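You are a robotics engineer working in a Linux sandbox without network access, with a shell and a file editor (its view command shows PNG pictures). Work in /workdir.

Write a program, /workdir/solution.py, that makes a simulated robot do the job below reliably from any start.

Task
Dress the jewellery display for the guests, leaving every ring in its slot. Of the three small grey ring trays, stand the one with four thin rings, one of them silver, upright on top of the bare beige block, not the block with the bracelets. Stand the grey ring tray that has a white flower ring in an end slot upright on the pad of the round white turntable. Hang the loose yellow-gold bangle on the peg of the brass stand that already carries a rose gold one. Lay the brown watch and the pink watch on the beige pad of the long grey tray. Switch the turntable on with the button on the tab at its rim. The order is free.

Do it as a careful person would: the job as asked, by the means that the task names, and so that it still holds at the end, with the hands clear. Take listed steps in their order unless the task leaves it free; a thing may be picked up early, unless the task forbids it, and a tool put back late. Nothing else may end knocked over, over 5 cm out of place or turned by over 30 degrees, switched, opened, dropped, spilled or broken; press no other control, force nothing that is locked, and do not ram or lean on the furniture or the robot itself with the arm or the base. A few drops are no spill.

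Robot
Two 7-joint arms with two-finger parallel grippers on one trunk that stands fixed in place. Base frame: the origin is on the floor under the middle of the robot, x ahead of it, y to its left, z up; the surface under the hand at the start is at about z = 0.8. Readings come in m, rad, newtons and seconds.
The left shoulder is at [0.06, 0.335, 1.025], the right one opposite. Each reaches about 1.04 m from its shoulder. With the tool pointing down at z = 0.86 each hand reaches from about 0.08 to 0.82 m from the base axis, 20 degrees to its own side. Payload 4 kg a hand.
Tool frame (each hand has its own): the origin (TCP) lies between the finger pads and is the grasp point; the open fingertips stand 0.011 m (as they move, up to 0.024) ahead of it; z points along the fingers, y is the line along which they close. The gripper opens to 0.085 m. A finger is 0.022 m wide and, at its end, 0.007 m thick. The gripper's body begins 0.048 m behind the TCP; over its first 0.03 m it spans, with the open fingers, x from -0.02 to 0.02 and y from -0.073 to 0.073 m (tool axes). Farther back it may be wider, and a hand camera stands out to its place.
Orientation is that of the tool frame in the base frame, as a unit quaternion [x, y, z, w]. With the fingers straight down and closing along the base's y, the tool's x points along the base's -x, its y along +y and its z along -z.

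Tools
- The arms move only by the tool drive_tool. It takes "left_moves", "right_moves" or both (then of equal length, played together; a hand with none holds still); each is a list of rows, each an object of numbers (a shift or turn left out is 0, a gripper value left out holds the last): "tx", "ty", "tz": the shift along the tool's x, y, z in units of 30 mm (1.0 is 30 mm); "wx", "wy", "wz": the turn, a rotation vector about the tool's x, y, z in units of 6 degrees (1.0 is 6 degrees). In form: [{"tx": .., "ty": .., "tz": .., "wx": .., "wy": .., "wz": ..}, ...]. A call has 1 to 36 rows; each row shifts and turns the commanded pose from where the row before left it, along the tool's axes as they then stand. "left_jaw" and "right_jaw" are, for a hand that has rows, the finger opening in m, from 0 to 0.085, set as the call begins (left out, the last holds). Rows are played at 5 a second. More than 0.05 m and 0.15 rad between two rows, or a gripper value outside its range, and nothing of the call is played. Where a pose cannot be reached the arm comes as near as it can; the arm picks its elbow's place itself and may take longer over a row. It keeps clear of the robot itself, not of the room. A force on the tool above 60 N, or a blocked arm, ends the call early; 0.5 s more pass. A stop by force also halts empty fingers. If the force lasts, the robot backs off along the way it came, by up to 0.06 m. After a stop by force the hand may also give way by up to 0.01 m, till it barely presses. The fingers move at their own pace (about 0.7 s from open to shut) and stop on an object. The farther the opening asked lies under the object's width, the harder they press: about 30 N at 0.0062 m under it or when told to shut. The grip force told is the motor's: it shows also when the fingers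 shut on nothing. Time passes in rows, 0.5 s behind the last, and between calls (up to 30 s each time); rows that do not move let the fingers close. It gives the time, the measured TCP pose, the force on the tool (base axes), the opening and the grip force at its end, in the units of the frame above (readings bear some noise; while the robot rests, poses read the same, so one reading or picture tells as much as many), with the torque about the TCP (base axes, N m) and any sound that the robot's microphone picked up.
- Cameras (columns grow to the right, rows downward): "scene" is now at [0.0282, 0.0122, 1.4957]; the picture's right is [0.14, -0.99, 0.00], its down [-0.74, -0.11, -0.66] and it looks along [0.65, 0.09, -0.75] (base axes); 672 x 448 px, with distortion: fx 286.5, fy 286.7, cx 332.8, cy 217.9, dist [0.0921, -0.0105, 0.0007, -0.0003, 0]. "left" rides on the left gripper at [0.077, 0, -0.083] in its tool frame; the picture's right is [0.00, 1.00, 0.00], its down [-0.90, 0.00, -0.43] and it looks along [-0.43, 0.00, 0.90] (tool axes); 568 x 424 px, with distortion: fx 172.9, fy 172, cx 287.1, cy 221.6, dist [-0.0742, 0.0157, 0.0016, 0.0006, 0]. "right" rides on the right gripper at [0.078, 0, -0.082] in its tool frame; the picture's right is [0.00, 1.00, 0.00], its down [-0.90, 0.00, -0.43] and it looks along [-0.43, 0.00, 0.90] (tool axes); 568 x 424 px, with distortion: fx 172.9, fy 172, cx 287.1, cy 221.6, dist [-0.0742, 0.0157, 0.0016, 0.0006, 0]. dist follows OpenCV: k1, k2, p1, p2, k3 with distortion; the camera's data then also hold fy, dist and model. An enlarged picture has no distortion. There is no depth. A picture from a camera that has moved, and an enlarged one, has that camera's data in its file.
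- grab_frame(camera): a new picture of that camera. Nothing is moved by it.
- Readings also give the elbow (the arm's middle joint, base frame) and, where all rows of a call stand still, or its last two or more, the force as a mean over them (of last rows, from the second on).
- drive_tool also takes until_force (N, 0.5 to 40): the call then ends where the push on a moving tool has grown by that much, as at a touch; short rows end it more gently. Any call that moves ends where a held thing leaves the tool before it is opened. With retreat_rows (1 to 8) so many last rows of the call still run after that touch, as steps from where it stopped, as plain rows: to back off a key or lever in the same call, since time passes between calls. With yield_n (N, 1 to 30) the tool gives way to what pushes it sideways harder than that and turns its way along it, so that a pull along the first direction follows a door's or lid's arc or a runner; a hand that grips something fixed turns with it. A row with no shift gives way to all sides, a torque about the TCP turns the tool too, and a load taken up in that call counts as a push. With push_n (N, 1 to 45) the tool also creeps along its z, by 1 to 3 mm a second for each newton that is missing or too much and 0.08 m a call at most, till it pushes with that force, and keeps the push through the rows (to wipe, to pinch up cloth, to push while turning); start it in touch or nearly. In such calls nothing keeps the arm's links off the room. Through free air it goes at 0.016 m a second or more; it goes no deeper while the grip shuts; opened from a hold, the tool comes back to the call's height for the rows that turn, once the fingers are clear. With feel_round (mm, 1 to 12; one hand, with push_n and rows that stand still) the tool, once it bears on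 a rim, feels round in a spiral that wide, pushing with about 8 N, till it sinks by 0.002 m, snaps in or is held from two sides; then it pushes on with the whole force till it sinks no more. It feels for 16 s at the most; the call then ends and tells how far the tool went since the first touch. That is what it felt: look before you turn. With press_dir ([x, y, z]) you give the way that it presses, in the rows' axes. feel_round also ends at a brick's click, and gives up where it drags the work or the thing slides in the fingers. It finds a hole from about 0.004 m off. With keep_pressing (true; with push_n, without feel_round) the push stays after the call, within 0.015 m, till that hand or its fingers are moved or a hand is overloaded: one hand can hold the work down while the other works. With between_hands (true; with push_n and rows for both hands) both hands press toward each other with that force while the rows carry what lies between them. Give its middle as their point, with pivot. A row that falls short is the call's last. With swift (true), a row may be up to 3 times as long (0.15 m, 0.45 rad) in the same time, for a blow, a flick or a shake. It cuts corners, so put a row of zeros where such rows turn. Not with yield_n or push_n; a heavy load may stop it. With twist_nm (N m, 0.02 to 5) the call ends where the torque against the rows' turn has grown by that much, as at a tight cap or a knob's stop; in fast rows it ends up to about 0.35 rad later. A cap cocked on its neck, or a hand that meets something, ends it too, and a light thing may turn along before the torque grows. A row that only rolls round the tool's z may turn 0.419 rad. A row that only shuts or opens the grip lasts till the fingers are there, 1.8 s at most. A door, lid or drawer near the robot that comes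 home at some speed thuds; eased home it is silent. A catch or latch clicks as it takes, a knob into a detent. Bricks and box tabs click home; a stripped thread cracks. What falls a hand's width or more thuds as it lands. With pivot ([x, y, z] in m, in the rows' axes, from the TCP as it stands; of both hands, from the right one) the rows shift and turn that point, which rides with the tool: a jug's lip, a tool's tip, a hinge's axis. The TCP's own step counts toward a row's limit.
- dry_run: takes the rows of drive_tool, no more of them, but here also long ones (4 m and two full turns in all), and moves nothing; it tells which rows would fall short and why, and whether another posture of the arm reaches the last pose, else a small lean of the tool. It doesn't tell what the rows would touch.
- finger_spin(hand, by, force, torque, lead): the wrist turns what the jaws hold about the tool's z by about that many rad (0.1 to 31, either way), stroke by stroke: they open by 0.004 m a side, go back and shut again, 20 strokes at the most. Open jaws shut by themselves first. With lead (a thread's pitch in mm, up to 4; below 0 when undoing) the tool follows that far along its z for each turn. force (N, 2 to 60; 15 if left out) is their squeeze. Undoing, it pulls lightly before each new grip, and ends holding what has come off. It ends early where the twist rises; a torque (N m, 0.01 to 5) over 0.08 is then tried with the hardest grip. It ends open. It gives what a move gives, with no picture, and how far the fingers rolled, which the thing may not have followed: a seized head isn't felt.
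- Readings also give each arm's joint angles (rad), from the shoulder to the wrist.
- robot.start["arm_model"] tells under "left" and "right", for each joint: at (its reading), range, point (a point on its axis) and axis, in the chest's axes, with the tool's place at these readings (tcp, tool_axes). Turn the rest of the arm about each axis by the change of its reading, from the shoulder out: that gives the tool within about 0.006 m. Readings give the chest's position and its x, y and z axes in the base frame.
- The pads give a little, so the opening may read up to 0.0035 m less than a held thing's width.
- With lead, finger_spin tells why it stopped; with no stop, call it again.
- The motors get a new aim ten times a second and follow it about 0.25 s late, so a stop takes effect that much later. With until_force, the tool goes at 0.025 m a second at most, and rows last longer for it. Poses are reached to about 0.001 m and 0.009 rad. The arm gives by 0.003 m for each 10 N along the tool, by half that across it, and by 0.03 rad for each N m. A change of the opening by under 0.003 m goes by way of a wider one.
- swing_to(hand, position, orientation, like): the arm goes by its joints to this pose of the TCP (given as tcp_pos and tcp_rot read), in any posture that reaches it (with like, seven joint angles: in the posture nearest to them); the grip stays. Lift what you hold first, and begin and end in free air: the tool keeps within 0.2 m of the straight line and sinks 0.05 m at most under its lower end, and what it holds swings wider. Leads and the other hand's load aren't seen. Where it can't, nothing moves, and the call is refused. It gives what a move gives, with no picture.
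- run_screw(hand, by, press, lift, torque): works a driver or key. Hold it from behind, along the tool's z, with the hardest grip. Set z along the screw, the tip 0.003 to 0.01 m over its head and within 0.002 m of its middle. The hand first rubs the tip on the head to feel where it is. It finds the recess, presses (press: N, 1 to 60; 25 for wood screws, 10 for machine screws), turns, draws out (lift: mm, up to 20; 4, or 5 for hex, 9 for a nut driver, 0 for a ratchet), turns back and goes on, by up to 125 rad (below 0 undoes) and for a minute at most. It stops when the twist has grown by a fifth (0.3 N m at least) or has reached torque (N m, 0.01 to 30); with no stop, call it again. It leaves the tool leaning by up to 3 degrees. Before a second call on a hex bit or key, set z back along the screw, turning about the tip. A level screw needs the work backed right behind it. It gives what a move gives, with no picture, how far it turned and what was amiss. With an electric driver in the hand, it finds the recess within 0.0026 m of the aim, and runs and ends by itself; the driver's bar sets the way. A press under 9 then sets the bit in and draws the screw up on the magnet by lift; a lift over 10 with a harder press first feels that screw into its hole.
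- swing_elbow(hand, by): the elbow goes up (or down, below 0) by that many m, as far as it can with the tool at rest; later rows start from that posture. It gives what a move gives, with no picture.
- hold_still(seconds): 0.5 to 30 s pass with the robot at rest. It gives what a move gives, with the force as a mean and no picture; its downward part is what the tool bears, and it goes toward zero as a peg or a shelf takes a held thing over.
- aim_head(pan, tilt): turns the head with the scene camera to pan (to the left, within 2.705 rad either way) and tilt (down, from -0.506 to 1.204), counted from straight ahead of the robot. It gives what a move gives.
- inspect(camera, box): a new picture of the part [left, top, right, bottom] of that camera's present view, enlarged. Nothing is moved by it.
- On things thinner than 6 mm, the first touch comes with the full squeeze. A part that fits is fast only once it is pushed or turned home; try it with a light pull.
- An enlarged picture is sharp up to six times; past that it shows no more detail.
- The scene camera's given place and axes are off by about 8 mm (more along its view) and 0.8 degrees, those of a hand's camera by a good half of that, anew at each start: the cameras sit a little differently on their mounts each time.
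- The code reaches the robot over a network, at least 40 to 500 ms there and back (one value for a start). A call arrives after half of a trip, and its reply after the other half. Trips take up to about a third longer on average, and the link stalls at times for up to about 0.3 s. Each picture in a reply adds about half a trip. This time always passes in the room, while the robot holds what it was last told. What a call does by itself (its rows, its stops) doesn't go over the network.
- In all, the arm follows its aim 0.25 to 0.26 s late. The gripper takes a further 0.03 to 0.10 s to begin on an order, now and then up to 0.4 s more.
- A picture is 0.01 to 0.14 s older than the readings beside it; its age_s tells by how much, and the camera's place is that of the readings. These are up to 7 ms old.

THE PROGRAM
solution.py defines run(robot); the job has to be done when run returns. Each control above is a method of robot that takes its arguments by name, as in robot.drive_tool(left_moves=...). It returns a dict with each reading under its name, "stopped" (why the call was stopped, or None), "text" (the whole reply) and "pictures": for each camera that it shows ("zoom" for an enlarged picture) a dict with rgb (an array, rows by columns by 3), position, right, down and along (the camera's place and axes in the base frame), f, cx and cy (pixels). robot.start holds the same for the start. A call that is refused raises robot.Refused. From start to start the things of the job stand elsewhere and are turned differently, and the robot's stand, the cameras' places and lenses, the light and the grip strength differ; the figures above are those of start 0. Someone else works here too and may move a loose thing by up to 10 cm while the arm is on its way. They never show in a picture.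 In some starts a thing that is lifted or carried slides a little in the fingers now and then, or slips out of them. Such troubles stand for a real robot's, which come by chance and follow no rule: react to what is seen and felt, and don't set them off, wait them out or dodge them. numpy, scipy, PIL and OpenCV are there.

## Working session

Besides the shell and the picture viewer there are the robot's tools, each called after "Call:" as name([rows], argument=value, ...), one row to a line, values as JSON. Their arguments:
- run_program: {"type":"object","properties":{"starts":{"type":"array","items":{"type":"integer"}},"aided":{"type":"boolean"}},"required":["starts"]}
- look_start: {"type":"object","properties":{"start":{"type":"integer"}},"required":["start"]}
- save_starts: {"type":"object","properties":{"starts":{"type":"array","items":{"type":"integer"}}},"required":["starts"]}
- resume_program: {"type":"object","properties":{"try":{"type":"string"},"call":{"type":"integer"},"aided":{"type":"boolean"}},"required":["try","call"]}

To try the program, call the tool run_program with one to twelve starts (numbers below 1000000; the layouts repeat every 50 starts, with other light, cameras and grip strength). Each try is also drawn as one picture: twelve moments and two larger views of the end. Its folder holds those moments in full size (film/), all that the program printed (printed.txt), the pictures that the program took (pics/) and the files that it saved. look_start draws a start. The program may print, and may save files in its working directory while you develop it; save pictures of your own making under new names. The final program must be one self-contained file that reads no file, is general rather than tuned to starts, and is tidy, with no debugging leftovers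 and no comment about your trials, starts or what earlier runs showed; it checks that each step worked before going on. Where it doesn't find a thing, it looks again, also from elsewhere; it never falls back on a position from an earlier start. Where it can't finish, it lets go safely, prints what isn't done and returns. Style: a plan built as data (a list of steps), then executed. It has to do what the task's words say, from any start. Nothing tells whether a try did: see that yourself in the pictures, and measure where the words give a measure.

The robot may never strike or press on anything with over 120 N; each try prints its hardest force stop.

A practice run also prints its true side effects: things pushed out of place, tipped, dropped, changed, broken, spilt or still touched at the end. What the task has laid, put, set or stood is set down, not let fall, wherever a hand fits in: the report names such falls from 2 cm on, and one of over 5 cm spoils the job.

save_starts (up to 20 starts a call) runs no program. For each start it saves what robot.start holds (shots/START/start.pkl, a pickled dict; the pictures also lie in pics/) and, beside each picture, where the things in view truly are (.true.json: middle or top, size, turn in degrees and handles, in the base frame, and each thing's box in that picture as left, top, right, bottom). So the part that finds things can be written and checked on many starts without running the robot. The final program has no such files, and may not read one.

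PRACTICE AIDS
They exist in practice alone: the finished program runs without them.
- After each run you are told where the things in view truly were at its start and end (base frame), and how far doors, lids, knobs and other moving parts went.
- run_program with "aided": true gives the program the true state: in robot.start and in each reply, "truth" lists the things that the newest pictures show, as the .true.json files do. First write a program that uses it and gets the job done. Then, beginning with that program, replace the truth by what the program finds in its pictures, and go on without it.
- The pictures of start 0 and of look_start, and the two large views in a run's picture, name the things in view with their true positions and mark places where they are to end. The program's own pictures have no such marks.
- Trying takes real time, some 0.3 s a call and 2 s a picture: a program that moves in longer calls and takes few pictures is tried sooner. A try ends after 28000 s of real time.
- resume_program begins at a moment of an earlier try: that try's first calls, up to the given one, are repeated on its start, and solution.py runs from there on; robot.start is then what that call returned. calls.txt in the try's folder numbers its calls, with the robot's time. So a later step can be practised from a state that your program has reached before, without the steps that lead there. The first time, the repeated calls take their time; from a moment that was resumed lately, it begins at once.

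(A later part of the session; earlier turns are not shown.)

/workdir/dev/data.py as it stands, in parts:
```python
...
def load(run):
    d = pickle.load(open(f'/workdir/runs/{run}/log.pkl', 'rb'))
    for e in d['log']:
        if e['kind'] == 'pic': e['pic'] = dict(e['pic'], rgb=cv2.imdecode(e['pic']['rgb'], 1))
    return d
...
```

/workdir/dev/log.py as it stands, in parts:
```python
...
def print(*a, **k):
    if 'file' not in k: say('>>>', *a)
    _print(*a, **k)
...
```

Call:
run_program(starts=[2,3,4,5,56,7,58,9], aided=true)

```text
start 2: the program ran to its end; ended at 667 s after 287 calls; force stops 0; side effects: none; picture: runs/009_start2/film.png
truly, at the start (base frame, m): knot ring tray middle [0.713, 0.088, 0.811], turned -162.0 degrees; small block top top [0.349, 0.082, 0.852], turned 51.0 degrees; shell ring tray middle [0.501, 0.037, 0.811], turned -170.0 degrees; turntable pad top [0.366, -0.126, 0.834], turned -74.0 degrees; gold bangle middle [0.416, -0.337, 0.803], turned 51.0 degrees; bangle stand peg top [0.854, -0.274, 0.953], turned 109.0 degrees; brown watch middle [0.536, 0.251, 0.805], turned 110.0 degrees; watch tray pad top [0.812, 0.296, 0.832], turned 93.0 degrees; pink watch middle [0.285, 0.325, 0.805], turned -97.0 degrees; turntable switch middle [0.288, -0.148, 0.816], slid to -0.0 (shut 0.0, open 0.002); turntable plate middle [0.366, -0.126, 0.831], turned to 0.0 degrees (shut 0.0, open 360.0); small display block middle [0.349, 0.082, 0.826], turned 49.0 degrees; display turntable middle [0.354, -0.129, 0.813], turned -74.0 degrees; bracelet display block middle [0.668, 0.218, 0.827], turned -90.0 degrees; wreath ring tray middle [0.595, -0.025, 0.811], turned -91.0 degrees
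truly, at the end (base frame, m): knot ring tray middle [0.348, 0.084, 0.863], turned -176.0 degrees; small block top top [0.349, 0.082, 0.852], turned 51.0 degrees; shell ring tray middle [0.362, -0.126, 0.845], turned -60.0 degrees; turntable pad top [0.366, -0.126, 0.834], turned 29.0 degrees; gold bangle middle [0.905, -0.202, 0.804], turned -149.0 degrees; bangle stand peg top [0.854, -0.274, 0.953], turned 109.0 degrees; brown watch middle [0.839, 0.295, 0.837], turned 92.0 degrees; watch tray pad top [0.812, 0.296, 0.832], turned 93.0 degrees; pink watch middle [0.778, 0.295, 0.837], turned 93.0 degrees; turntable switch middle [0.288, -0.148, 0.816], slid to -0.0 (shut 0.0, open 0.002); terminal clear key middle [0.551, -0.726, 0.827], slid to -0.0 (shut 0.0, open 0.002); terminal zero key middle [0.551, -0.75, 0.827], slid to -0.0 (shut 0.0, open 0.002); terminal seven key middle [0.572, -0.726, 0.827], slid to -0.0 (shut 0.0, open 0.002); pink gift card middle [0.58, -0.635, 0.8], turned -2.0 degrees; terminal enter key middle [0.551, -0.774, 0.827], slid to -0.0 (shut 0.0, open 0.002); terminal eight key middle [0.572, -0.75, 0.827], slid to -0.0 (shut 0.0, open 0.002)
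truly, parts that move: turntable switch slides from 0 (shut) to 2 (open) mm: -0 at the start, -0 to 0.9 on the way, -0 at the end; turntable plate turns from 0 (shut) to 360 (open) degrees: 0 at the start, 0 to 309.7 on the way, 309.7 at the end; scale tare key slides from 0 (shut) to 2 (open) mm: -0 at the start, -0 to -0 on the way, -0 at the end; terminal clear key slides from 0 (shut) to 2 (open) mm: -0 at the start, -0 to -0 on the way, -0 at the end; terminal zero key slides from 0 (shut) to 2 (open) mm: -0 at the start, -0 to -0 on the way, -0 at the end; terminal four key slides from 0 (shut) to 2 (open) mm: -0 at the start, -0 to -0 on the way, -0 at the end; cleaning drawer slides from 0 (shut) to 280 (open) mm: 0 at the start, 0 to 0 on the way, 0 at the end; pink ring box lid turns from 0 (shut) to 100 (open) degrees: -0 at the start, -0 to -0 on the way, -0 at the end
Trouble with 'hang the gold bangle': the gold bangle has slipped out of the fingers.
Trouble with 'hang the gold bangle': the gold bangle has slipped out of the fingers.
Trouble with 'hang the gold bangle': there is no way in reach to hang the gold bangle.
Trouble with 'hang the gold bangle': there is no way in reach to hang the gold bangle.
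Trouble with 'hang the gold bangle': there is no way in reach to hang the gold bangle.
Trouble with 'hang the gold bangle': there is no way in reach to hang the gold bangle.
Trouble with 'hang the gold bangle': there is no way in reach to hang the gold bangle.
Trouble with 'hang the gold bangle': there is no way in reach to hang the gold bangle.
Trouble with 'hang the gold bangle': there is no way in reach to hang the gold bangle.
Trouble with 'hang the gold bangle': there is no way in reach to hang the gold bangle.
Trouble with 'hang the gold bangle': there is no way in reach to hang the gold bangle.
Trouble with 'hang the gold bangle': there is no way in reach to hang the gold bangle.
Trouble with 'hang the gold bangle': there is no way in reach to hang the gold bangle.
Trouble with 'hang the gold bangle': there is no way in reach to hang the gold bangle.
Not done: hang the gold bangle.

start 3: the program ran to its end; ended at 479 s after 252 calls; force stops 0; side effects: none; picture: runs/009_start3/film.png
truly, at the start (base frame, m): knot ring tray middle [0.661, 0.049, 0.811], turned -61.0 degrees; small block top top [0.374, 0.009, 0.852], turned -98.0 degrees; shell ring tray middle [0.522, -0.165, 0.811], turned -144.0 degrees; turntable pad top [0.34, -0.151, 0.834], turned -90.0 degrees; gold bangle middle [0.477, -0.307, 0.804], turned 152.0 degrees; bangle stand peg top [0.721, -0.283, 0.953], turned 176.0 degrees; brown watch middle [0.488, 0.413, 0.805], turned -109.0 degrees; watch tray pad top [0.813, 0.274, 0.832], turned -90.0 degrees; pink watch middle [0.274, 0.208, 0.805], turned 55.0 degrees; turntable switch middle [0.259, -0.151, 0.816], slid to -0.0 (shut 0.0, open 0.002); turntable plate middle [0.34, -0.151, 0.831], turned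 to 0.0 degrees (shut 0.0, open 360.0); display turntable middle [0.328, -0.151, 0.813], turned -90.0 degrees; small display block middle [0.374, 0.009, 0.826], turned -100.0 degrees; bracelet display block middle [0.618, 0.218, 0.827], turned -90.0 degrees; wreath ring tray middle [0.545, -0.025, 0.811], turned -91.0 degrees; frosted rose bangle middle [0.637, -0.132, 0.817], turned -87.0 degrees
truly, at the end (base frame, m): knot ring tray middle [0.373, 0.01, 0.863], turned -100.0 degrees; small block top top [0.374, 0.009, 0.852], turned -98.0 degrees; shell ring tray middle [0.338, -0.15, 0.845], turned -92.0 degrees; turntable pad top [0.34, -0.151, 0.834], turned -47.0 degrees; gold bangle middle [0.723, -0.274, 0.925], turned 4.0 degrees; bangle stand peg top [0.721, -0.283, 0.953], turned 176.0 degrees; brown watch middle [0.841, 0.27, 0.837], turned -90.0 degrees; watch tray pad top [0.813, 0.274, 0.832], turned -90.0 degrees; pink watch middle [0.78, 0.274, 0.837], turned 90.0 degrees; turntable switch middle [0.259, -0.151, 0.816], slid to -0.0 (shut 0.0, open 0.002); terminal clear key middle [0.501, -0.726, 0.827], slid to -0.0 (shut 0.0, open 0.002); terminal seven key middle [0.522, -0.726, 0.827], slid to -0.0 (shut 0.0, open 0.002); terminal zero key middle [0.501, -0.75, 0.827], slid to -0.0 (shut 0.0, open 0.002); pink gift card middle [0.53, -0.635, 0.8], turned -2.0 degrees; terminal eight key middle [0.522, -0.75, 0.827], slid to -0.0 (shut 0.0, open 0.002); guarantee card middle [0.55, -0.552, 0.8], turned -90.0 degrees
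truly, parts that move: turntable switch slides from 0 (shut) to 2 (open) mm: -0 at the start, -0 to 0.9 on the way, -0 at the end; turntable plate turns from 0 (shut) to 360 (open) degrees: 0 at the start, -0.2 to 262.8 on the way, 262.8 at the end; terminal clear key slides from 0 (shut) to 2 (open) mm: -0 at the start, -0 to -0 on the way, -0 at the end; terminal zero key slides from 0 (shut) to 2 (open) mm: -0 at the start, -0 to -0 on the way, -0 at the end; terminal seven key slides from 0 (shut) to 2 (open) mm: -0 at the start, -0 to -0 on the way, -0 at the end; terminal eight key slides from 0 (shut) to 2 (open) mm: -0 at the start, -0 to -0 on the way, -0 at the end; cleaning drawer slides from 0 (shut) to 280 (open) mm: 0 at the start, 0 to 0 on the way, 0 at the end; pink ring box lid turns from 0 (shut) to 100 (open) degrees: -0 at the start, -0 to -0 on the way, -0 at the end

start 4: the program ran to its end; ended at 619 s after 262 calls; force stops 0; side effects: ring sprig was pushed out of place; ring marquise was pushed out of place; picture: runs/009_start4/film.png
truly, at the start (base frame, m): knot ring tray middle [0.733, -0.055, 0.811], turned 66.0 degrees; small block top top [0.37, 0.029, 0.852], turned -11.0 degrees; shell ring tray middle [0.619, 0.015, 0.811], turned 154.0 degrees; turntable pad top [0.399, -0.199, 0.834], turned -19.0 degrees; gold bangle middle [0.272, -0.409, 0.803], turned 98.0 degrees; bangle stand peg top [0.514, -0.431, 0.952], turned -141.0 degrees; brown watch middle [0.463, 0.385, 0.805], turned 177.0 degrees; watch tray pad top [0.813, 0.224, 0.832], turned -90.0 degrees; pink watch middle [0.281, 0.206, 0.805], turned 96.0 degrees; turntable switch middle [0.373, -0.276, 0.816], slid to -0.0 (shut 0.0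, open 0.002); small display block middle [0.37, 0.029, 0.826], turned -13.0 degrees; bracelet display block middle [0.618, 0.168, 0.827], turned -90.0 degrees; turntable plate middle [0.399, -0.199, 0.831], turned to 0.0 degrees (shut 0.0, open 360.0); display turntable middle [0.395, -0.211, 0.813], turned -19.0 degrees; wreath ring tray middle [0.545, -0.075, 0.811], turned -91.0 degrees; round rose gold bangle middle [0.533, -0.454, 0.922], turned -141.0 degrees
truly, at the end (base frame, m): knot ring tray middle [0.37, 0.028, 0.863], turned 122.0 degrees; small block top top [0.37, 0.029, 0.852], turned -11.0 degrees; shell ring tray middle [0.399, -0.2, 0.845], turned -21.0 degrees; turntable pad top [0.399, -0.199, 0.834], turned 159.0 degrees; gold bangle middle [0.508, -0.423, 0.924], turned 78.0 degrees; bangle stand peg top [0.514, -0.431, 0.952], turned -141.0 degrees; brown watch middle [0.836, 0.224, 0.837], turned -90.0 degrees; watch tray pad top [0.813, 0.224, 0.832], turned -90.0 degrees; pink watch middle [0.78, 0.223, 0.837], turned 91.0 degrees; turntable switch middle [0.373, -0.276, 0.816], slid to -0.0 (shut 0.0, open 0.002); round rose gold bangle middle [0.533, -0.454, 0.922], turned -141.0 degrees; brass bangle stand middle [0.522, -0.44, 0.878], turned -141.0 degrees; guarantee card middle [0.55, -0.602, 0.8], turned -90.0 degrees; green ring dish middle [0.55, 0.64, 0.809], turned -90.0 degrees; terminal clear key middle [0.501, -0.776, 0.827], slid to -0.0 (shut 0.0, open 0.002); pink gift card middle [0.53, -0.685, 0.8], turned -2.0 degrees
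truly, parts that move: turntable switch slides from 0 (shut) to 2 (open) mm: -0 at the start, -0 to 0.9 on the way, -0 at the end; turntable plate turns from 0 (shut) to 360 (open) degrees: 0 at the start, 0 to 368.9 on the way, 368.9 at the end; scale tare key slides from 0 (shut) to 2 (open) mm: -0 at the start, -0 to -0 on the way, -0 at the end; cleaning drawer slides from 0 (shut) to 280 (open) mm: 0 at the start, 0 to 0 on the way, 0 at the end; pink ring box lid turns from 0 (shut) to 100 (open) degrees: -0 at the start, -0 to -0 on the way, -0 at the end; packing drawer slides from 0 (shut) to 280 (open) mm: 0 at the start, 0 to 0 on the way, 0 at the end; terminal clear key slides from 0 (shut) to 2 (open) mm: -0 at the start, -0 to -0 on the way, -0 at the end

start 5: the program ran to its end; ended at 1555 s after 814 calls; force stops 0; side effects: none; picture: runs/009_start5/film.png
truly, at the start (base frame, m): knot ring tray middle [0.754, 0.107, 0.811], turned -123.0 degrees; small block top top [0.417, 0.08, 0.852], turned -170.0 degrees; shell ring tray middle [0.51, 0.291, 0.811], turned -35.0 degrees; turntable pad top [0.412, -0.151, 0.834], turned -46.0 degrees; gold bangle middle [0.243, -0.235, 0.803], turned -165.0 degrees; bangle stand peg top [0.497, -0.353, 0.952], turned 88.0 degrees; brown watch middle [0.501, 0.472, 0.805], turned -173.0 degrees; watch tray pad top [0.813, 0.324, 0.832], turned -90.0 degrees; pink watch middle [0.287, 0.474, 0.805], turned 111.0 degrees; turntable switch middle [0.354, -0.207, 0.816], slid to -0.0 (shut 0.0, open 0.002); round rose gold bangle middle [0.467, -0.352, 0.922], turned 88.0 degrees; turntable plate middle [0.412, -0.151, 0.831], turned to 0.0 degrees (shut 0.0, open 360.0); display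 turntable middle [0.403, -0.16, 0.813], turned -46.0 degrees; small display block middle [0.417, 0.08, 0.826], turned -172.0 degrees; bracelet display block middle [0.618, 0.268, 0.827], turned -90.0 degrees; brass bangle stand middle [0.484, -0.352, 0.877], turned 88.0 degrees
truly, at the end (base frame, m): knot ring tray middle [0.416, 0.079, 0.863], turned -82.0 degrees; small block top top [0.417, 0.08, 0.852], turned -170.0 degrees; shell ring tray middle [0.518, 0.289, 0.811], turned -39.0 degrees; turntable pad top [0.412, -0.151, 0.835], turned 5.0 degrees; gold bangle middle [0.484, -0.352, 0.922], turned 99.0 degrees; bangle stand peg top [0.497, -0.353, 0.952], turned 88.0 degrees; brown watch middle [0.841, 0.324, 0.837], turned -90.0 degrees; watch tray pad top [0.813, 0.324, 0.832], turned -90.0 degrees; pink watch middle [0.78, 0.323, 0.837], turned 90.0 degrees; turntable switch middle [0.354, -0.208, 0.816], slid to -0.0 (shut 0.0, open 0.002); round rose gold bangle middle [0.466, -0.352, 0.922], turned 88.0 degrees; terminal clear key middle [0.501, -0.676, 0.827], slid to -0.0 (shut 0.0, open 0.002); terminal zero key middle [0.501, -0.7, 0.827], slid to -0.0 (shut 0.0, open 0.002); terminal seven key middle [0.522, -0.676, 0.827], slid to -0.0 (shut 0.0, open 0.002); terminal enter key middle [0.501, -0.724, 0.827], slid to -0.0 (shut 0.0, open 0.002); terminal eight key middle [0.522, -0.7, 0.827], slid to -0.0 (shut 0.0, open 0.002)
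truly, parts that move: turntable switch slides from 0 (shut) to 2 (open) mm: -0 at the start, -0 to 1 on the way, -0 at the end; turntable plate turns from 0 (shut) to 360 (open) degrees: 0 at the start, 0 to 3135 on the way, 3135 at the end; terminal clear key slides from 0 (shut) to 2 (open) mm: -0 at the start, -0 to -0 on the way, -0 at the end; terminal zero key slides from 0 (shut) to 2 (open) mm: -0 at the start, -0 to -0 on the way, -0 at the end; terminal seven key slides from 0 (shut) to 2 (open) mm: -0 at the start, -0 to -0 on the way, -0 at the end; terminal enter key slides from 0 (shut) to 2 (open) mm: -0 at the start, -0 to -0 on the way, -0 at the end; terminal eight key slides from 0 (shut) to 2 (open) mm: -0 at the start, -0 to -0 on the way, -0 at the end; pink ring box lid turns from 0 (shut) to 100 (open) degrees: -0 at the start, -0 to -0 on the way, -0 at the end
Trouble with 'stand the thin ring tray': the left arm has no clear route.
Trouble with 'stand the thin ring tray': the left arm has no clear route.
Trouble with 'stand the thin ring tray': the left arm has no clear route.
Trouble with 'stand the flower ring tray': the left arm has no clear route.
Trouble with 'stand the flower ring tray': the left arm has no clear route.
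Trouble with 'stand the flower ring tray': the left arm has no clear route.
Trouble with 'stand the flower ring tray': the left arm has no clear route.
Trouble with 'stand the flower ring tray': the left arm has no clear route.
Trouble with 'stand the flower ring tray': the left arm has no clear route.
Trouble with 'stand the flower ring tray': the left arm has no clear route.
Trouble with 'hang the gold bangle': there is no way in reach to hang the gold bangle.
Trouble with 'stand the flower ring tray': the left arm has no clear route.
Trouble with 'stand the flower ring tray': the left arm has no clear route.
Trouble with 'stand the flower ring tray': the left arm has no clear route.
Trouble with 'stand the flower ring tray': the left arm has no clear route.
Trouble with 'stand the flower ring tray': the left arm has no clear route.
Trouble with 'stand the flower ring tray': the left arm has no clear route.
Trouble with 'stand the flower ring tray': the left arm has no clear route.
Trouble with 'switch on the turntable': the turntable does not turn.
Trouble with 'switch on the turntable': the turntable does not turn.
Trouble with 'switch on the turntable': the turntable does not turn.
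Trouble with 'switch on the turntable': the turntable does not turn.
Trouble with 'switch on the turntable': the turntable does not turn.
Trouble with 'switch on the turntable': the turntable does not turn.
Trouble with 'switch on the turntable': the turntable does not turn.
Not done: stand the flower ring tray.
Not done: switch on the turntable.

start 56: the program ran to its end; ended at 484 s after 242 calls; force stops 0; side effects: none; picture: runs/009_start56/film.png
truly, at the start (base frame, m): knot ring tray middle [0.744, 0.047, 0.811], turned 173.0 degrees; small block top top [0.268, 0.172, 0.852], turned 62.0 degrees; shell ring tray middle [0.663, 0.065, 0.811], turned -167.0 degrees; turntable pad top [0.36, -0.08, 0.834], turned -90.0 degrees; gold bangle middle [0.3, -0.346, 0.803], turned -72.0 degrees; bangle stand peg top [0.481, -0.246, 0.953], turned 168.0 degrees; brown watch middle [0.519, 0.381, 0.806], turned -93.0 degrees; watch tray pad top [0.813, 0.324, 0.832], turned -90.0 degrees; pink watch middle [0.244, 0.37, 0.805], turned 83.0 degrees; turntable switch middle [0.279, -0.08, 0.816], slid to -0.0 (shut 0.0, open 0.002); round rose gold bangle middle [0.475, -0.276, 0.922], turned 169.0 degrees; bracelet display block middle [0.618, 0.268, 0.827], turned -90.0 degrees; turntable plate middle [0.36, -0.08, 0.831], turned to 0.0 degrees (shut 0.0, open 360.0); brass bangle stand middle [0.479, -0.258, 0.878], turned 168.0 degrees; display turntable middle [0.348, -0.08, 0.813], turned -90.0 degrees; gold bar ring middle [0.51, 0.027, 0.82], turned -91.0 degrees
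truly, at the end (base frame, m): knot ring tray middle [0.269, 0.175, 0.863], turned 150.0 degrees; small block top top [0.268, 0.172, 0.852], turned 62.0 degrees; shell ring tray middle [0.359, -0.08, 0.845], turned -147.0 degrees; turntable pad top [0.36, -0.08, 0.834], turned -12.0 degrees; gold bangle middle [0.482, -0.24, 0.924], turned -93.0 degrees; bangle stand peg top [0.481, -0.246, 0.953], turned 168.0 degrees; brown watch middle [0.836, 0.323, 0.837], turned -89.0 degrees; watch tray pad top [0.813, 0.324, 0.832], turned -90.0 degrees; pink watch middle [0.782, 0.325, 0.837], turned -90.0 degrees; turntable switch middle [0.279, -0.08, 0.816], slid to -0.0 (shut 0.0, open 0.002); terminal clear key middle [0.501, -0.676, 0.827], slid to -0.0 (shut 0.0, open 0.002); terminal zero key middle [0.501, -0.7, 0.827], slid to -0.0 (shut 0.0, open 0.002); terminal seven key middle [0.522, -0.676, 0.827], slid to -0.0 (shut 0.0, open 0.002); terminal enter key middle [0.501, -0.724, 0.827], slid to -0.0 (shut 0.0, open 0.002); terminal eight key middle [0.522, -0.7, 0.827], slid to -0.0 (shut 0.0, open 0.002); terminal four key middle [0.543, -0.676, 0.827], slid to -0.0 (shut 0.0, open 0.002)
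truly, parts that move: turntable switch slides from 0 (shut) to 2 (open) mm: -0 at the start, -0 to 0.9 on the way, -0 at the end; turntable plate turns from 0 (shut) to 360 (open) degrees: 0 at the start, -0.3 to 285.2 on the way, 285.2 at the end; terminal clear key slides from 0 (shut) to 2 (open) mm: -0 at the start, -0 to -0 on the way, -0 at the end; terminal zero key slides from 0 (shut) to 2 (open) mm: -0 at the start, -0 to -0 on the way, -0 at the end; terminal seven key slides from 0 (shut) to 2 (open) mm: -0 at the start, -0 to -0 on the way, -0 at the end; terminal enter key slides from 0 (shut) to 2 (open) mm: -0 at the start, -0 to -0 on the way, -0 at the end; terminal eight key slides from 0 (shut) to 2 (open) mm: -0 at the start, -0 to -0 on the way, -0 at the end; terminal four key slides from 0 (shut) to 2 (open) mm: -0 at the start, -0 to -0 on the way, -0 at the end

start 7: the program ran to its end; ended at 781 s after 385 calls; force stops 0; side effects: pink watch was let fall 3 cm into its place; picture: runs/009_start7/film.png
truly, at the start (base frame, m): knot ring tray middle [0.713, -0.004, 0.811], turned -152.0 degrees; small block top top [0.4, -0.042, 0.852], turned 47.0 degrees; shell ring tray middle [0.841, -0.042, 0.811], turned 130.0 degrees; turntable pad top [0.432, -0.235, 0.834], turned -24.0 degrees; gold bangle middle [0.403, -0.476, 0.803], turned 46.0 degrees; bangle stand peg top [0.557, -0.542, 0.952], turned -158.0 degrees; brown watch middle [0.517, 0.381, 0.805], turned -40.0 degrees; watch tray pad top [0.863, 0.224, 0.832], turned -90.0 degrees; pink watch middle [0.349, 0.275, 0.805], turned -98.0 degrees; turntable switch middle [0.399, -0.309, 0.816], slid to -0.0 (shut 0.0, open 0.002); turntable plate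 middle [0.432, -0.235, 0.831], turned to 0.0 degrees (shut 0.0, open 360.0); display turntable middle [0.427, -0.246, 0.813], turned -24.0 degrees; small display block middle [0.4, -0.042, 0.826], turned 44.0 degrees; round rose gold bangle middle [0.568, -0.57, 0.922], turned -158.0 degrees; frosted rose bangle middle [0.687, -0.182, 0.817], turned -87.0 degrees; wreath ring tray middle [0.595, -0.075, 0.811], turned -91.0 degrees
truly, at the end (base frame, m): knot ring tray middle [0.401, -0.041, 0.863], turned 180.0 degrees; small block top top [0.4, -0.042, 0.852], turned 47.0 degrees; shell ring tray middle [0.431, -0.234, 0.845], turned -84.0 degrees; turntable pad top [0.432, -0.235, 0.834], turned 51.0 degrees; gold bangle middle [0.552, -0.535, 0.924], turned 154.0 degrees; bangle stand peg top [0.556, -0.542, 0.952], turned -158.0 degrees; brown watch middle [0.893, 0.221, 0.837], turned 90.0 degrees; watch tray pad top [0.863, 0.224, 0.832], turned -90.0 degrees; pink watch middle [0.765, 0.245, 0.806], turned 76.0 degrees; turntable switch middle [0.399, -0.309, 0.816], slid to -0.0 (shut 0.0, open 0.002); round rose gold bangle middle [0.567, -0.57, 0.922], turned -158.0 degrees; brass bangle stand middle [0.561, -0.554, 0.878], turned -158.0 degrees; scale tare key middle [0.548, 0.764, 0.819], slid to -0.0 (shut 0.0, open 0.002); terminal clear key middle [0.551, -0.776, 0.827], slid to -0.0 (shut 0.0, open 0.002); green ring dish middle [0.6, 0.64, 0.809], turned -90.0 degrees; guarantee card middle [0.6, -0.602, 0.8], turned -90.0 degrees
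truly, parts that move: turntable switch slides from 0 (shut) to 2 (open) mm: -0 at the start, -0 to 0.9 on the way, -0 at the end; turntable plate turns from 0 (shut) to 360 (open) degrees: 0 at the start, -0.1 to 281.8 on the way, 281.8 at the end; scale tare key slides from 0 (shut) to 2 (open) mm: -0 at the start, -0 to -0 on the way, -0 at the end; terminal clear key slides from 0 (shut) to 2 (open) mm: -0 at the start, -0 to -0 on the way, -0 at the end; cleaning drawer slides from 0 (shut) to 280 (open) mm: 0 at the start, 0 to 0 on the way, 0 at the end; pink ring box lid turns from 0 (shut) to 100 (open) degrees: -0 at the start, -0 to -0 on the way, -0 at the end; packing drawer slides from 0 (shut) to 280 (open) mm: 0 at the start, 0 to 0 on the way, 0 at the end
Trouble with 'lay the brown watch': the brown watch has slipped out of the fingers.
Trouble with 'lay the pink watch': the pink watch has slipped out of the fingers.
Trouble with 'lay the pink watch': the pink watch has slipped out of the fingers.
Trouble with 'lay the pink watch': there is no way in reach to lay the pink watch.
Trouble with 'lay the pink watch': there is no way in reach to lay the pink watch.
Trouble with 'lay the pink watch': there is no way in reach to lay the pink watch.
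Trouble with 'lay the pink watch': there is no way in reach to lay the pink watch.
Trouble with 'lay the pink watch': there is no way in reach to lay the pink watch.
Trouble with 'lay the pink watch': there is no way in reach to lay the pink watch.
Trouble with 'lay the pink watch': there is no way in reach to lay the pink watch.
Trouble with 'lay the pink watch': there is no way in reach to lay the pink watch.
Trouble with 'lay the pink watch': there is no way in reach to lay the pink watch.
Trouble with 'lay the pink watch': there is no way in reach to lay the pink watch.
Trouble with 'lay the pink watch': there is no way in reach to lay the pink watch.
Trouble with 'lay the pink watch': there is no way in reach to lay the pink watch.
Not done: lay the pink watch.

start 58: the program ran to its end; ended at 511 s after 249 calls; force stops 0; side effects: none; picture: runs/009_start58/film.png
truly, at the start (base frame, m): knot ring tray middle [0.643, 0.071, 0.811], turned 77.0 degrees; small block top top [0.266, -0.024, 0.852], turned 10.0 degrees; shell ring tray middle [0.4, -0.044, 0.811], turned 15.0 degrees; turntable pad top [0.36, -0.18, 0.834], turned -90.0 degrees; gold bangle middle [0.326, -0.324, 0.803], turned 83.0 degrees; bangle stand peg top [0.476, -0.521, 0.952], turned 8.0 degrees; brown watch middle [0.422, 0.219, 0.805], turned -86.0 degrees; watch tray pad top [0.792, 0.246, 0.832], turned 96.0 degrees; pink watch middle [0.326, 0.351, 0.805], turned -96.0 degrees; turntable switch middle [0.279, -0.18, 0.816], slid to -0.0 (shut 0.0, open 0.002); round rose gold bangle middle [0.472, -0.491, 0.922], turned 8.0 degrees; white shell ring middle [0.393, -0.016, 0.819], turned 15.0 degrees; pearl sprig ring middle [0.402, -0.056, 0.819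], turned 15.0 degrees; rose gold marquise ring middle [0.408, -0.078, 0.819], turned 15.0 degrees; bracelet display block middle [0.618, 0.168, 0.827], turned -90.0 degrees; wreath ring tray middle [0.545, -0.075, 0.811], turned -91.0 degrees
truly, at the end (base frame, m): knot ring tray middle [0.266, -0.024, 0.863], turned 7.0 degrees; small block top top [0.266, -0.024, 0.852], turned 10.0 degrees; shell ring tray middle [0.359, -0.177, 0.845], turned 66.0 degrees; turntable pad top [0.36, -0.18, 0.834], turned -23.0 degrees; gold bangle middle [0.477, -0.529, 0.924], turned -150.0 degrees; bangle stand peg top [0.476, -0.521, 0.952], turned 8.0 degrees; brown watch middle [0.825, 0.246, 0.837], turned 96.0 degrees; watch tray pad top [0.793, 0.246, 0.832], turned 96.0 degrees; pink watch middle [0.76, 0.242, 0.837], turned -84.0 degrees; turntable switch middle [0.279, -0.18, 0.816], slid to -0.0 (shut 0.0, open 0.002); round rose gold bangle middle [0.472, -0.491, 0.922], turned 8.0 degrees; brass bangle stand middle [0.475, -0.508, 0.877], turned 8.0 degrees; green ring dish middle [0.55, 0.64, 0.809], turned -90.0 degrees; guarantee card middle [0.55, -0.602, 0.8], turned -90.0 degrees; scale tare key middle [0.498, 0.764, 0.819], slid to -0.0 (shut 0.0, open 0.002); pink gift card middle [0.53, -0.685, 0.8], turned -2.0 degrees
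truly, parts that move: turntable switch slides from 0 (shut) to 2 (open) mm: -0 at the start, -0 to 0.7 on the way, -0 at the end; turntable plate turns from 0 (shut) to 360 (open) degrees: 0 at the start, 0 to 288 on the way, 288 at the end; scale tare key slides from 0 (shut) to 2 (open) mm: -0 at the start, -0 to -0 on the way, -0 at the end; terminal clear key slides from 0 (shut) to 2 (open) mm: -0 at the start, -0 to -0 on the way, -0 at the end; cleaning drawer slides from 0 (shut) to 280 (open) mm: 0 at the start, 0 to 0 on the way, 0 at the end; pink ring box lid turns from 0 (shut) to 100 (open) degrees: -0 at the start, -0 to -0 on the way, -0 at the end; packing drawer slides from 0 (shut) to 280 (open) mm: 0 at the start, 0 to 0 on the way, 0 at the end; terminal seven key slides from 0 (shut) to 2 (open) mm: -0 at the start, -0 to -0 on the way, -0 at the end

start 9: the program ran to its end; ended at 915 s after 433 calls; force stops 0; side effects: none; picture: runs/009_start9/film.png
truly, at the start (base frame, m): knot ring tray middle [0.461, 0.165, 0.811], turned -79.0 degrees; small block top top [0.265, 0.135, 0.852], turned -6.0 degrees; shell ring tray middle [0.697, 0.047, 0.811], turned 30.0 degrees; turntable pad top [0.326, -0.034, 0.834], turned -121.0 degrees; gold bangle middle [0.323, -0.258, 0.803], turned 124.0 degrees; bangle stand peg top [0.55, -0.328, 0.952], turned -103.0 degrees; brown watch middle [0.412, 0.385, 0.805], turned -80.0 degrees; watch tray pad top [0.813, 0.324, 0.832], turned -90.0 degrees; pink watch middle [0.513, 0.372, 0.806], turned 99.0 degrees; turntable switch middle [0.256, 0.007, 0.816], slid to -0.0 (shut 0.0, open 0.002); bracelet display block middle [0.618, 0.268, 0.827], turned -90.0 degrees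; turntable plate middle [0.326, -0.034, 0.831], turned to 0.0 degrees (shut 0.0, open 360.0); round rose gold bangle middle [0.579, -0.335, 0.922], turned -103.0 degrees; display turntable middle [0.316, -0.028, 0.813], turned -121.0 degrees; wreath ring tray middle [0.545, 0.025, 0.811], turned -91.0 degrees; frosted rose bangle middle [0.637, -0.082, 0.817], turned -87.0 degrees
truly, at the end (base frame, m): knot ring tray middle [0.264, 0.134, 0.863], turned -99.0 degrees; small block top top [0.265, 0.135, 0.852], turned -6.0 degrees; shell ring tray middle [0.328, -0.032, 0.845], turned 169.0 degrees; turntable pad top [0.326, -0.034, 0.834], turned 35.0 degrees; gold bangle middle [0.541, -0.326, 0.924], turned 104.0 degrees; bangle stand peg top [0.55, -0.328, 0.952], turned -103.0 degrees; brown watch middle [0.846, 0.324, 0.837], turned -89.0 degrees; watch tray pad top [0.813, 0.324, 0.832], turned -90.0 degrees; pink watch middle [0.782, 0.323, 0.837], turned 90.0 degrees; turntable switch middle [0.256, 0.007, 0.816], slid to -0.0 (shut 0.0, open 0.002); terminal clear key middle [0.501, -0.676, 0.827], slid to -0.0 (shut 0.0, open 0.002); terminal zero key middle [0.501, -0.7, 0.827], slid to -0.0 (shut 0.0, open 0.002); terminal seven key middle [0.522, -0.676, 0.827], slid to -0.0 (shut 0.0, open 0.002); terminal enter key middle [0.501, -0.724, 0.827], slid to -0.0 (shut 0.0, open 0.002); terminal eight key middle [0.522, -0.7, 0.827], slid to -0.0 (shut 0.0, open 0.002); terminal four key middle [0.543, -0.676, 0.827], slid to -0.0 (shut 0.0, open 0.002)
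truly, parts that move: turntable switch slides from 0 (shut) to 2 (open) mm: -0 at the start, -0 to 1 on the way, -0 at the end; turntable plate turns from 0 (shut) to 360 (open) degrees: 0 at the start, -0.1 to 355 on the way, 355 at the end; terminal clear key slides from 0 (shut) to 2 (open) mm: -0 at the start, -0 to -0 on the way, -0 at the end; terminal zero key slides from 0 (shut) to 2 (open) mm: -0 at the start, -0 to -0 on the way, -0 at the end; terminal seven key slides from 0 (shut) to 2 (open) mm: -0 at the start, -0 to -0 on the way, -0 at the end; terminal enter key slides from 0 (shut) to 2 (open) mm: -0 at the start, -0 to -0 on the way, -0 at the end; terminal eight key slides from 0 (shut) to 2 (open) mm: -0 at the start, -0 to -0 on the way, -0 at the end; terminal four key slides from 0 (shut) to 2 (open) mm: -0 at the start, -0 to -0 on the way, -0 at the end
Trouble with 'tell apart the grey ring trays': the left arm has no clear route.
Trouble with 'stand the flower ring tray': the left arm has no clear route.
Trouble with 'stand the flower ring tray': the left arm has no clear route.
Trouble with 'stand the flower ring tray': the left arm was stopped on its way.
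Trouble with 'stand the flower ring tray': the left arm has no clear route.
Trouble with 'stand the flower ring tray': the left arm has no clear route.
Trouble with 'stand the flower ring tray': the left arm has no clear route.
Trouble with 'stand the flower ring tray': the left arm has no clear route.
Trouble with 'stand the flower ring tray': the left arm has no clear route.
Trouble with 'stand the flower ring tray': the left arm was stopped on its way.
Trouble with 'switch on the turntable': the left arm has no clear route.
Trouble with 'switch on the turntable': the left arm has no clear route.
Trouble with 'switch on the turntable': the left arm has no clear route.
Trouble with 'switch on the turntable': the left arm has no clear route.
Trouble with 'switch on the turntable': the turntable does not turn.
```

```bash
cd /workdir && for s in 5; do grep -vE "seek .* ok( \[[^B]*| )$" runs/009_start$s/trace.txt | cut -c1-420 | sed -n 1,60p; done; grep -h spin runs/009_start*/trace.txt | tr '\n' ' '
```

```text
  63.6 stock missing ['bracelet block']
  63.6 stock missing []
  63.6 == step survey table True call 32 real 260
  63.6 rings thin ring tray [ 0.05 -0.09]
  63.6 rings flower ring tray [ 1.08 -0.45]
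  63.6 rings third ring tray [ 0.05 -0.8 ]
 108.5 rings thin ring tray [0.2  0.15]
 117.4 rings flower ring tray [ 1.3  -0.05]
 126.8 rings third ring tray [ 0.07 -0.86]
 126.8 named [1, 2, 1]
 126.8 == step tell apart grey ring trays True call 50 real 363
 136.1 choose brown watch left g2 w84 lean 0/12
 161.6 picked 0.0397 call 68
 161.6 choose brown watch left g2 w84 lean 0/12
 171.0 choose brown watch left g2 w84 lean 0/12
 182.1 let go call 78
 186.1 == step lay brown watch True call 82 real 502
 194.6 choose pink watch left g2 w428 lean 0/4
 220.4 picked 0.0399 call 100
 220.4 choose pink watch left g2 w428 lean 0/4
 230.6 choose pink watch left g2 w428 lean 0/4
 242.8 let go call 111
 246.4 == step lay pink watch True call 115 real 611
 254.5 choose gold bangle right g2 w45 lean 40/20
 290.6 picked 0.0545 call 133
 290.6 choose gold bangle right g2 w45 lean 40/20
 305.9 choose gold bangle right g2 w45 lean 40/20
 324.7 let go call 146
 327.9 == step hang gold bangle True call 150 real 754
 332.8 choose thin ring tray left g8 w0 lean 10/10
 332.8 dry left hand would fall short: row 24 (row 24: joint 1 at its end (1 is at the shoulder); short by 0.038 m and 0.0 rad; another posture of the arm reaches the last pose)
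 332.8 dry left hand would fall short: row 23, 24 (row 23: joint 1 at its end (1 is at the shoulder); short by 0.025 m and 0.0 rad; another posture of the arm reaches the last pose)
 332.8 dry left hand would fall short: row 25 (row 25: joint 1 at its end (1 is at the shoulder); short by 0.016 m and 0.0 rad; another posture of the arm reaches the last pose)
 351.5 dry left hand would fall short: row 4 (row 4: joint 1 at its end (1 is at the shoulder); short by 0.006 m and 0.0 rad; another posture of the arm reaches the last pose)
 351.5 >>> Trouble with 'stand the thin ring tray': the left arm has no clear route.
 360.3 choose thin ring tray left g8 w0 lean 10/10
 360.3 dry left hand would fall short: row 23, 24 (row 23: joint 1 at its end (1 is at the shoulder); short by 0.01 m and 0.0 rad; another posture of the arm reaches the last pose)
 360.3 dry left hand would fall short: row 22, 23, 24 (row 22: joint 1 at its end (1 is at the shoulder); short by 0.006 m and 0.0 rad; another posture of the arm reaches the last pose)
 360.3 dry left hand would fall short: row 25 (row 25: joint 1 at its end (1 is at the shoulder); short by 0.02 m and 0.0 rad; another posture of the arm reaches the last pose)
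 378.4 dry left hand would fall short: row 4 (row 4: joint 1 at its end (1 is at the shoulder); short by 0.006 m and 0.0 rad; another posture of the arm reaches the last pose)
 378.4 >>> Trouble with 'stand the thin ring tray': the left arm has no clear route.
 387.4 choose thin ring tray left g8 w0 lean 10/10
 387.4 dry left hand would fall short: row 24 (row 24: joint 1 at its end (1 is at the shoulder); short by 0.037 m and 0.0 rad; another posture of the arm reaches the last pose)
 387.4 dry left hand would fall short: row 23, 24 (row 23: joint 1 at its end (1 is at the shoulder); short by 0.023 m and 0.0 rad; another posture of the arm reaches the last pose)
 387.4 dry left hand would fall short: row 25 (row 25: joint 1 at its end (1 is at the shoulder); short by 0.015 m and 0.0 rad; another posture of the arm reaches the last pose)
 405.8 dry left hand would fall short: row 4 (row 4: joint 1 at its end (1 is at the shoulder); short by 0.004 m and 0.0 rad; another posture of the arm reaches the last pose)
 405.8 >>> Trouble with 'stand the thin ring tray': the left arm has no clear route.
 414.5 choose thin ring tray left g24 w0 lean 10/10
 441.3 picked 0.0442 call 206
 441.3 choose thin ring tray left g24 w0 lean 10/10
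 449.9 choose thin ring tray left g24 w0 lean 10/10
 463.4 let go call 216
 467.1 == step stand thin ring tray True call 220 real 1031
 473.8 choose flower ring tray left g24 w0 lean 10/10
 500.7 picked 0.0445 call 238
 500.7 choose flower ring tray left g24 w0 lean 10/10
 500.7 dry left hand would fall short: row 20, 21, 22, 23, 24, 25, 26, 27, 28, 29, 30, 31, 32, 33, 34, 35, 36 (row 20: joint 1 at its end (1 is at the shoulder); short by 0.012 m and 0.087 rad; another posture of the arm reaches the last pose)
 500.7 dry left hand would fall short: row 19, 20, 21, 22, 23, 24, 25, 26, 27, 28, 29, 30, 31, 32, 33, 34, 35, 36 (row 19: joint 1 at its end (1 is at the shoulder); short by 0.012 m and 0.087 rad; another posture of the arm reaches the last pose)
 500.7 dry left hand would fall short: row 18, 19, 20, 21, 22, 23, 24, 25, 26, 27, 28, 29, 30, 31, 32, 33, 34, 35, 36 (row 18: joint 1 at its end (1 is at the shoulder); short by 0.012 m and 0.087 rad; another posture of the arm reaches the last pose)
 500.7 dry left hand would fall short: row 18, 19, 20, 21, 22, 23, 24, 25, 26, 27, 28, 29, 30, 31, 32, 33, 34, 35, 36 (row 18: joint 1 at its end (1 is at the shoulder); short by 0.012 m and 0.105 rad; another posture of the arm reaches the last pose)
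 637.1 spin 2.39  659.5 spin 76.31  453.6 spin 1.71  472.9 spin 65.42  585.2 spin 1.36  610.7 spin 62.01 1290.0 spin 0.69 1311.6 spin 7.08 1329.8 spin 6.49 1351.9 spin 0.58 1367.7 spin 0.59 1388.8 spin 5.46 1405.1 spin 6.05 1427.1 spin 0.64 1443.6 spin 0.69 1465.6 spin 8.05 1483.4 spin 7.14 1505.7 spin 0.64 1525.4 spin 0.69 1547.3 spin 7.25  456.2 spin 1.77  476.5 spin 67.29  484.1 spin 1.67  504.7 spin 63.63  753.1 spin 2.53  773.3 spin 45.24  700.7 spin 1.88  732.4 spin 1.79  764.2 spin 1.37  796.4 spin 1.35  825.5 spin 1.48  859.1 spin 1.28  882.2 spin 1.55  906.2 spin 59.14 
```

```bash
cd /workdir && python3 - <<'E'
import pickle, numpy as np
np.set_printoptions(precision=3, suppress=True, linewidth=150)
for s in (5,9):
    st=pickle.load(open(f'shots/{s}/start.pkl','rb'))
    for h in ('left','right'):
        m=st['arm_model'][h]
        if s==5: print(h,{k:np.array(v) for k,v in m.items()})
        else: print(h, np.array(m['at']))
E
cat dev/kin0.py | head -80; grep -vE "seek .* ok( \[[^B]*| )$" runs/009_start9/trace.txt | cut -c1-60,150-330 | grep -E "dry|stop call .* None|swing|no route" | awk 'NR%4==1' | head -30
```

```text
left {'at': array([ 2.196, -0.551,  1.293,  1.629,  0.531,  1.663,  2.247]), 'range': array([[-3.054,  3.054],
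       [-2.199,  2.199],
       [-3.054,  3.054],
       [ 0.035,  2.531],
       [-3.054,  3.054],
       [-2.042,  2.042],
       [-3.054,  3.054]]), 'point': array([[ 0.06 ,  0.33 , -0.128],
       [ 0.064,  0.327,  0.   ],
       [ 0.134,  0.412,  0.179],
       [ 0.194,  0.498,  0.362],
       [ 0.32 ,  0.334,  0.384],
       [ 0.386,  0.251,  0.394],
       [ 0.386,  0.251,  0.227]]), 'axis': array([[ 0.   ,  0.   , -1.   ],
       [ 0.811, -0.586,  0.   ],
       [ 0.306,  0.424,  0.852],
       [ 0.702,  0.504, -0.503],
       [ 0.624, -0.776,  0.093],
       [ 0.779,  0.627,  0.001],
       [ 0.001, -0.001, -1.   ]]), 'slides': array([False, False, False, False, False, False, False]), 'tcp': array([0.386, 0.251, 0.085]), 'tool_axes': array([[-1.   , -0.001, -0.001],
       [-0.001,  1.   , -0.001],
       [ 0.001, -0.001, -1.   ]])}
right {'at': array([-0.032,  0.251, -0.596,  1.305,  0.14 ,  1.626,  2.6  ]), 'range': array([[-3.054,  3.054],
       [-2.199,  2.199],
       [-3.054,  3.054],
       [ 0.035,  2.531],
       [-3.054,  3.054],
       [-2.042,  2.042],
       [-3.054,  3.054]]), 'point': array([[ 0.06 , -0.33 , -0.128],
       [ 0.06 , -0.335,  0.   ],
       [ 0.112, -0.343,  0.204],
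       [ 0.161, -0.34 ,  0.408],
       [ 0.336, -0.227,  0.421],
       [ 0.426, -0.172,  0.427],
       [ 0.426, -0.172,  0.259]]), 'axis': array([[ 0.   ,  0.   ,  1.   ],
       [ 0.032,  1.   ,  0.   ],
       [-0.248,  0.008, -0.969],
       [-0.517,  0.845,  0.139],
       [-0.856, -0.515, -0.056],
       [-0.515,  0.857,  0.   ],
       [-0.   , -0.   ,  1.   ]]), 'slides': array([False, False, False, False, False, False, False]), 'tcp': array([ 0.426, -0.172,  0.117]), 'tool_axes': array([[-1.,  0., -0.],
       [ 0.,  1.,  0.],
       [ 0.,  0., -1.]])}
left [ 2.227 -0.703  1.464  1.657  0.699  1.573  2.347]
right [ 0.213  0.343 -0.435  1.336  0.143  1.493  2.505]
class Arm:
    """Kinematics of one arm, for many postures at once."""
    def __init__(s, start, hand):
        m = start['arm_model'][hand]
        s.at, s.range = np.array(m['at']), np.array(m['range'])
        s.origin, s.frame = np.array(start['chest position']), np.array(start['chest axes']).T
        s.point, s.axis = np.array(m['point']), np.array(m['axis'])
        s.axis /= np.linalg.norm(s.axis, axis=1, keepdims=True)
        s.tcp, s.tool = np.array(m['tcp']), np.array(m['tool_axes']).T
        s.cross = np.array([np.cross(np.eye(3), a) for a in s.axis])
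    def forward(s, q):
        n = len(q)
        R, t = np.tile(s.frame, (n, 1, 1)), np.tile(s.origin, (n, 1))
        points, axes = np.empty((n, 7, 3)), np.empty((n, 7, 3))
        for j in range(7):
            points[:, j], axes[:, j] = R @ s.point[j] + t, R @ s.axis[j]
            a = (q[:, j] - s.at[j])[:, None, None]; K = s.cross[j]
            R = R @ (np.eye(3) + np.sin(a) * K + (1 - np.cos(a)) * (K @ K))
            t = points[:, j] - R @ s.point[j]
        return R @ s.tcp + t, R @ s.tool, points, axes
    def solve(s, q, pos, rot, rounds=30):
        q = np.array(q, float)
        lo, hi = s.range[:, 0] + 0.03, s.range[:, 1] - 0.03
        for k in range(rounds + 1):
            p, R, points, axes = s.forward(q)
            e = np.concatenate([pos - p, 0.3 * Rot.from_matrix(rot @ R.transpose(0, 2, 1)).as_rotvec()], 1)
            if k == rounds: break
            J = np.concatenate([np.cross(axes, p[:, None] - points), 0.3 * axes], 2).transpose(0, 2, 1)
            pull = np.clip(lo + 0.4 - q, 0, None) - np.clip(q - hi + 0.4, 0, None)
            pull *= 0.3 * (k < rounds - 3)
            need = e - (J @ pull[..., None])[..., 0]
            dq = pull + (J.transpose(0, 2, 1) @ np.linalg.solve(J @ J.transpose(0, 2, 1) + 2e-4 * np.eye(6), need[..., None]))[..., 0]
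            dq *= np.minimum(1, 0.4 / (np.abs(dq).max(1, keepdims=True) + 1e-9))
            q = np.clip(q + dq, lo, hi)
        return q, np.linalg.norm(e, axis=1)
 124.0 dry left hand would fall short: row 8, 11, 13, 14 (roosture of the arm reaches the last pose)
 124.0 dry left hand would fall short: row 6, 7 (row 6: jointhe arm reaches the last pose)
 164.7 dry left hand would fall short: row 9, 10, 11 (row 9:re of the arm reaches the last pose)
 449.4 dry left hand would fall short: row 25, 26, 27, 28 (rsture of the arm reaches the last pose)
 449.4 dry left hand would fall short: row 25, 26, 27 (row 2re of the arm reaches the last pose)
 484.1 dry left hand would fall short: row 4 (row 4: joint 1arm reaches the last pose)
 514.6 dry left hand would fall short: row 25, 26, 27 (row 2ture of the arm reaches the last pose)
 514.6 dry left hand would fall short: row 25, 26, 27, 28 (rsture of the arm reaches the last pose)
 514.6 dry left hand would fall short: row 25, 26, 27 (row 2re of the arm reaches the last pose)
 558.2 dry left hand would fall short: row 4 (row 4: joint 1arm reaches the last pose)
 567.8 dry left hand would fall short: row 25, 26, 27 (row 2re of the arm reaches the last pose)
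 567.8 dry left hand would fall short: row 25, 26, 27, 28 (rosture of the arm reaches the last pose)
 567.8 dry left hand would fall short: row 25, 26, 27 (row 2ture of the arm reaches the last pose)
 703.8 dry left hand would fall short: row 1, 2, 3, 4, 5 (roture of the arm reaches the last pose)
 735.6 dry left hand would fall short: row 1, 2, 3, 4, 5 (roosture of the arm reaches the last pose)
 767.4 dry left hand would fall short: row 1, 2, 3, 4, 5 (roture of the arm reaches the last pose)
 799.6 dry left hand would fall short: row 1, 2, 3, 4, 5 (roture of the arm reaches the last pose)
```

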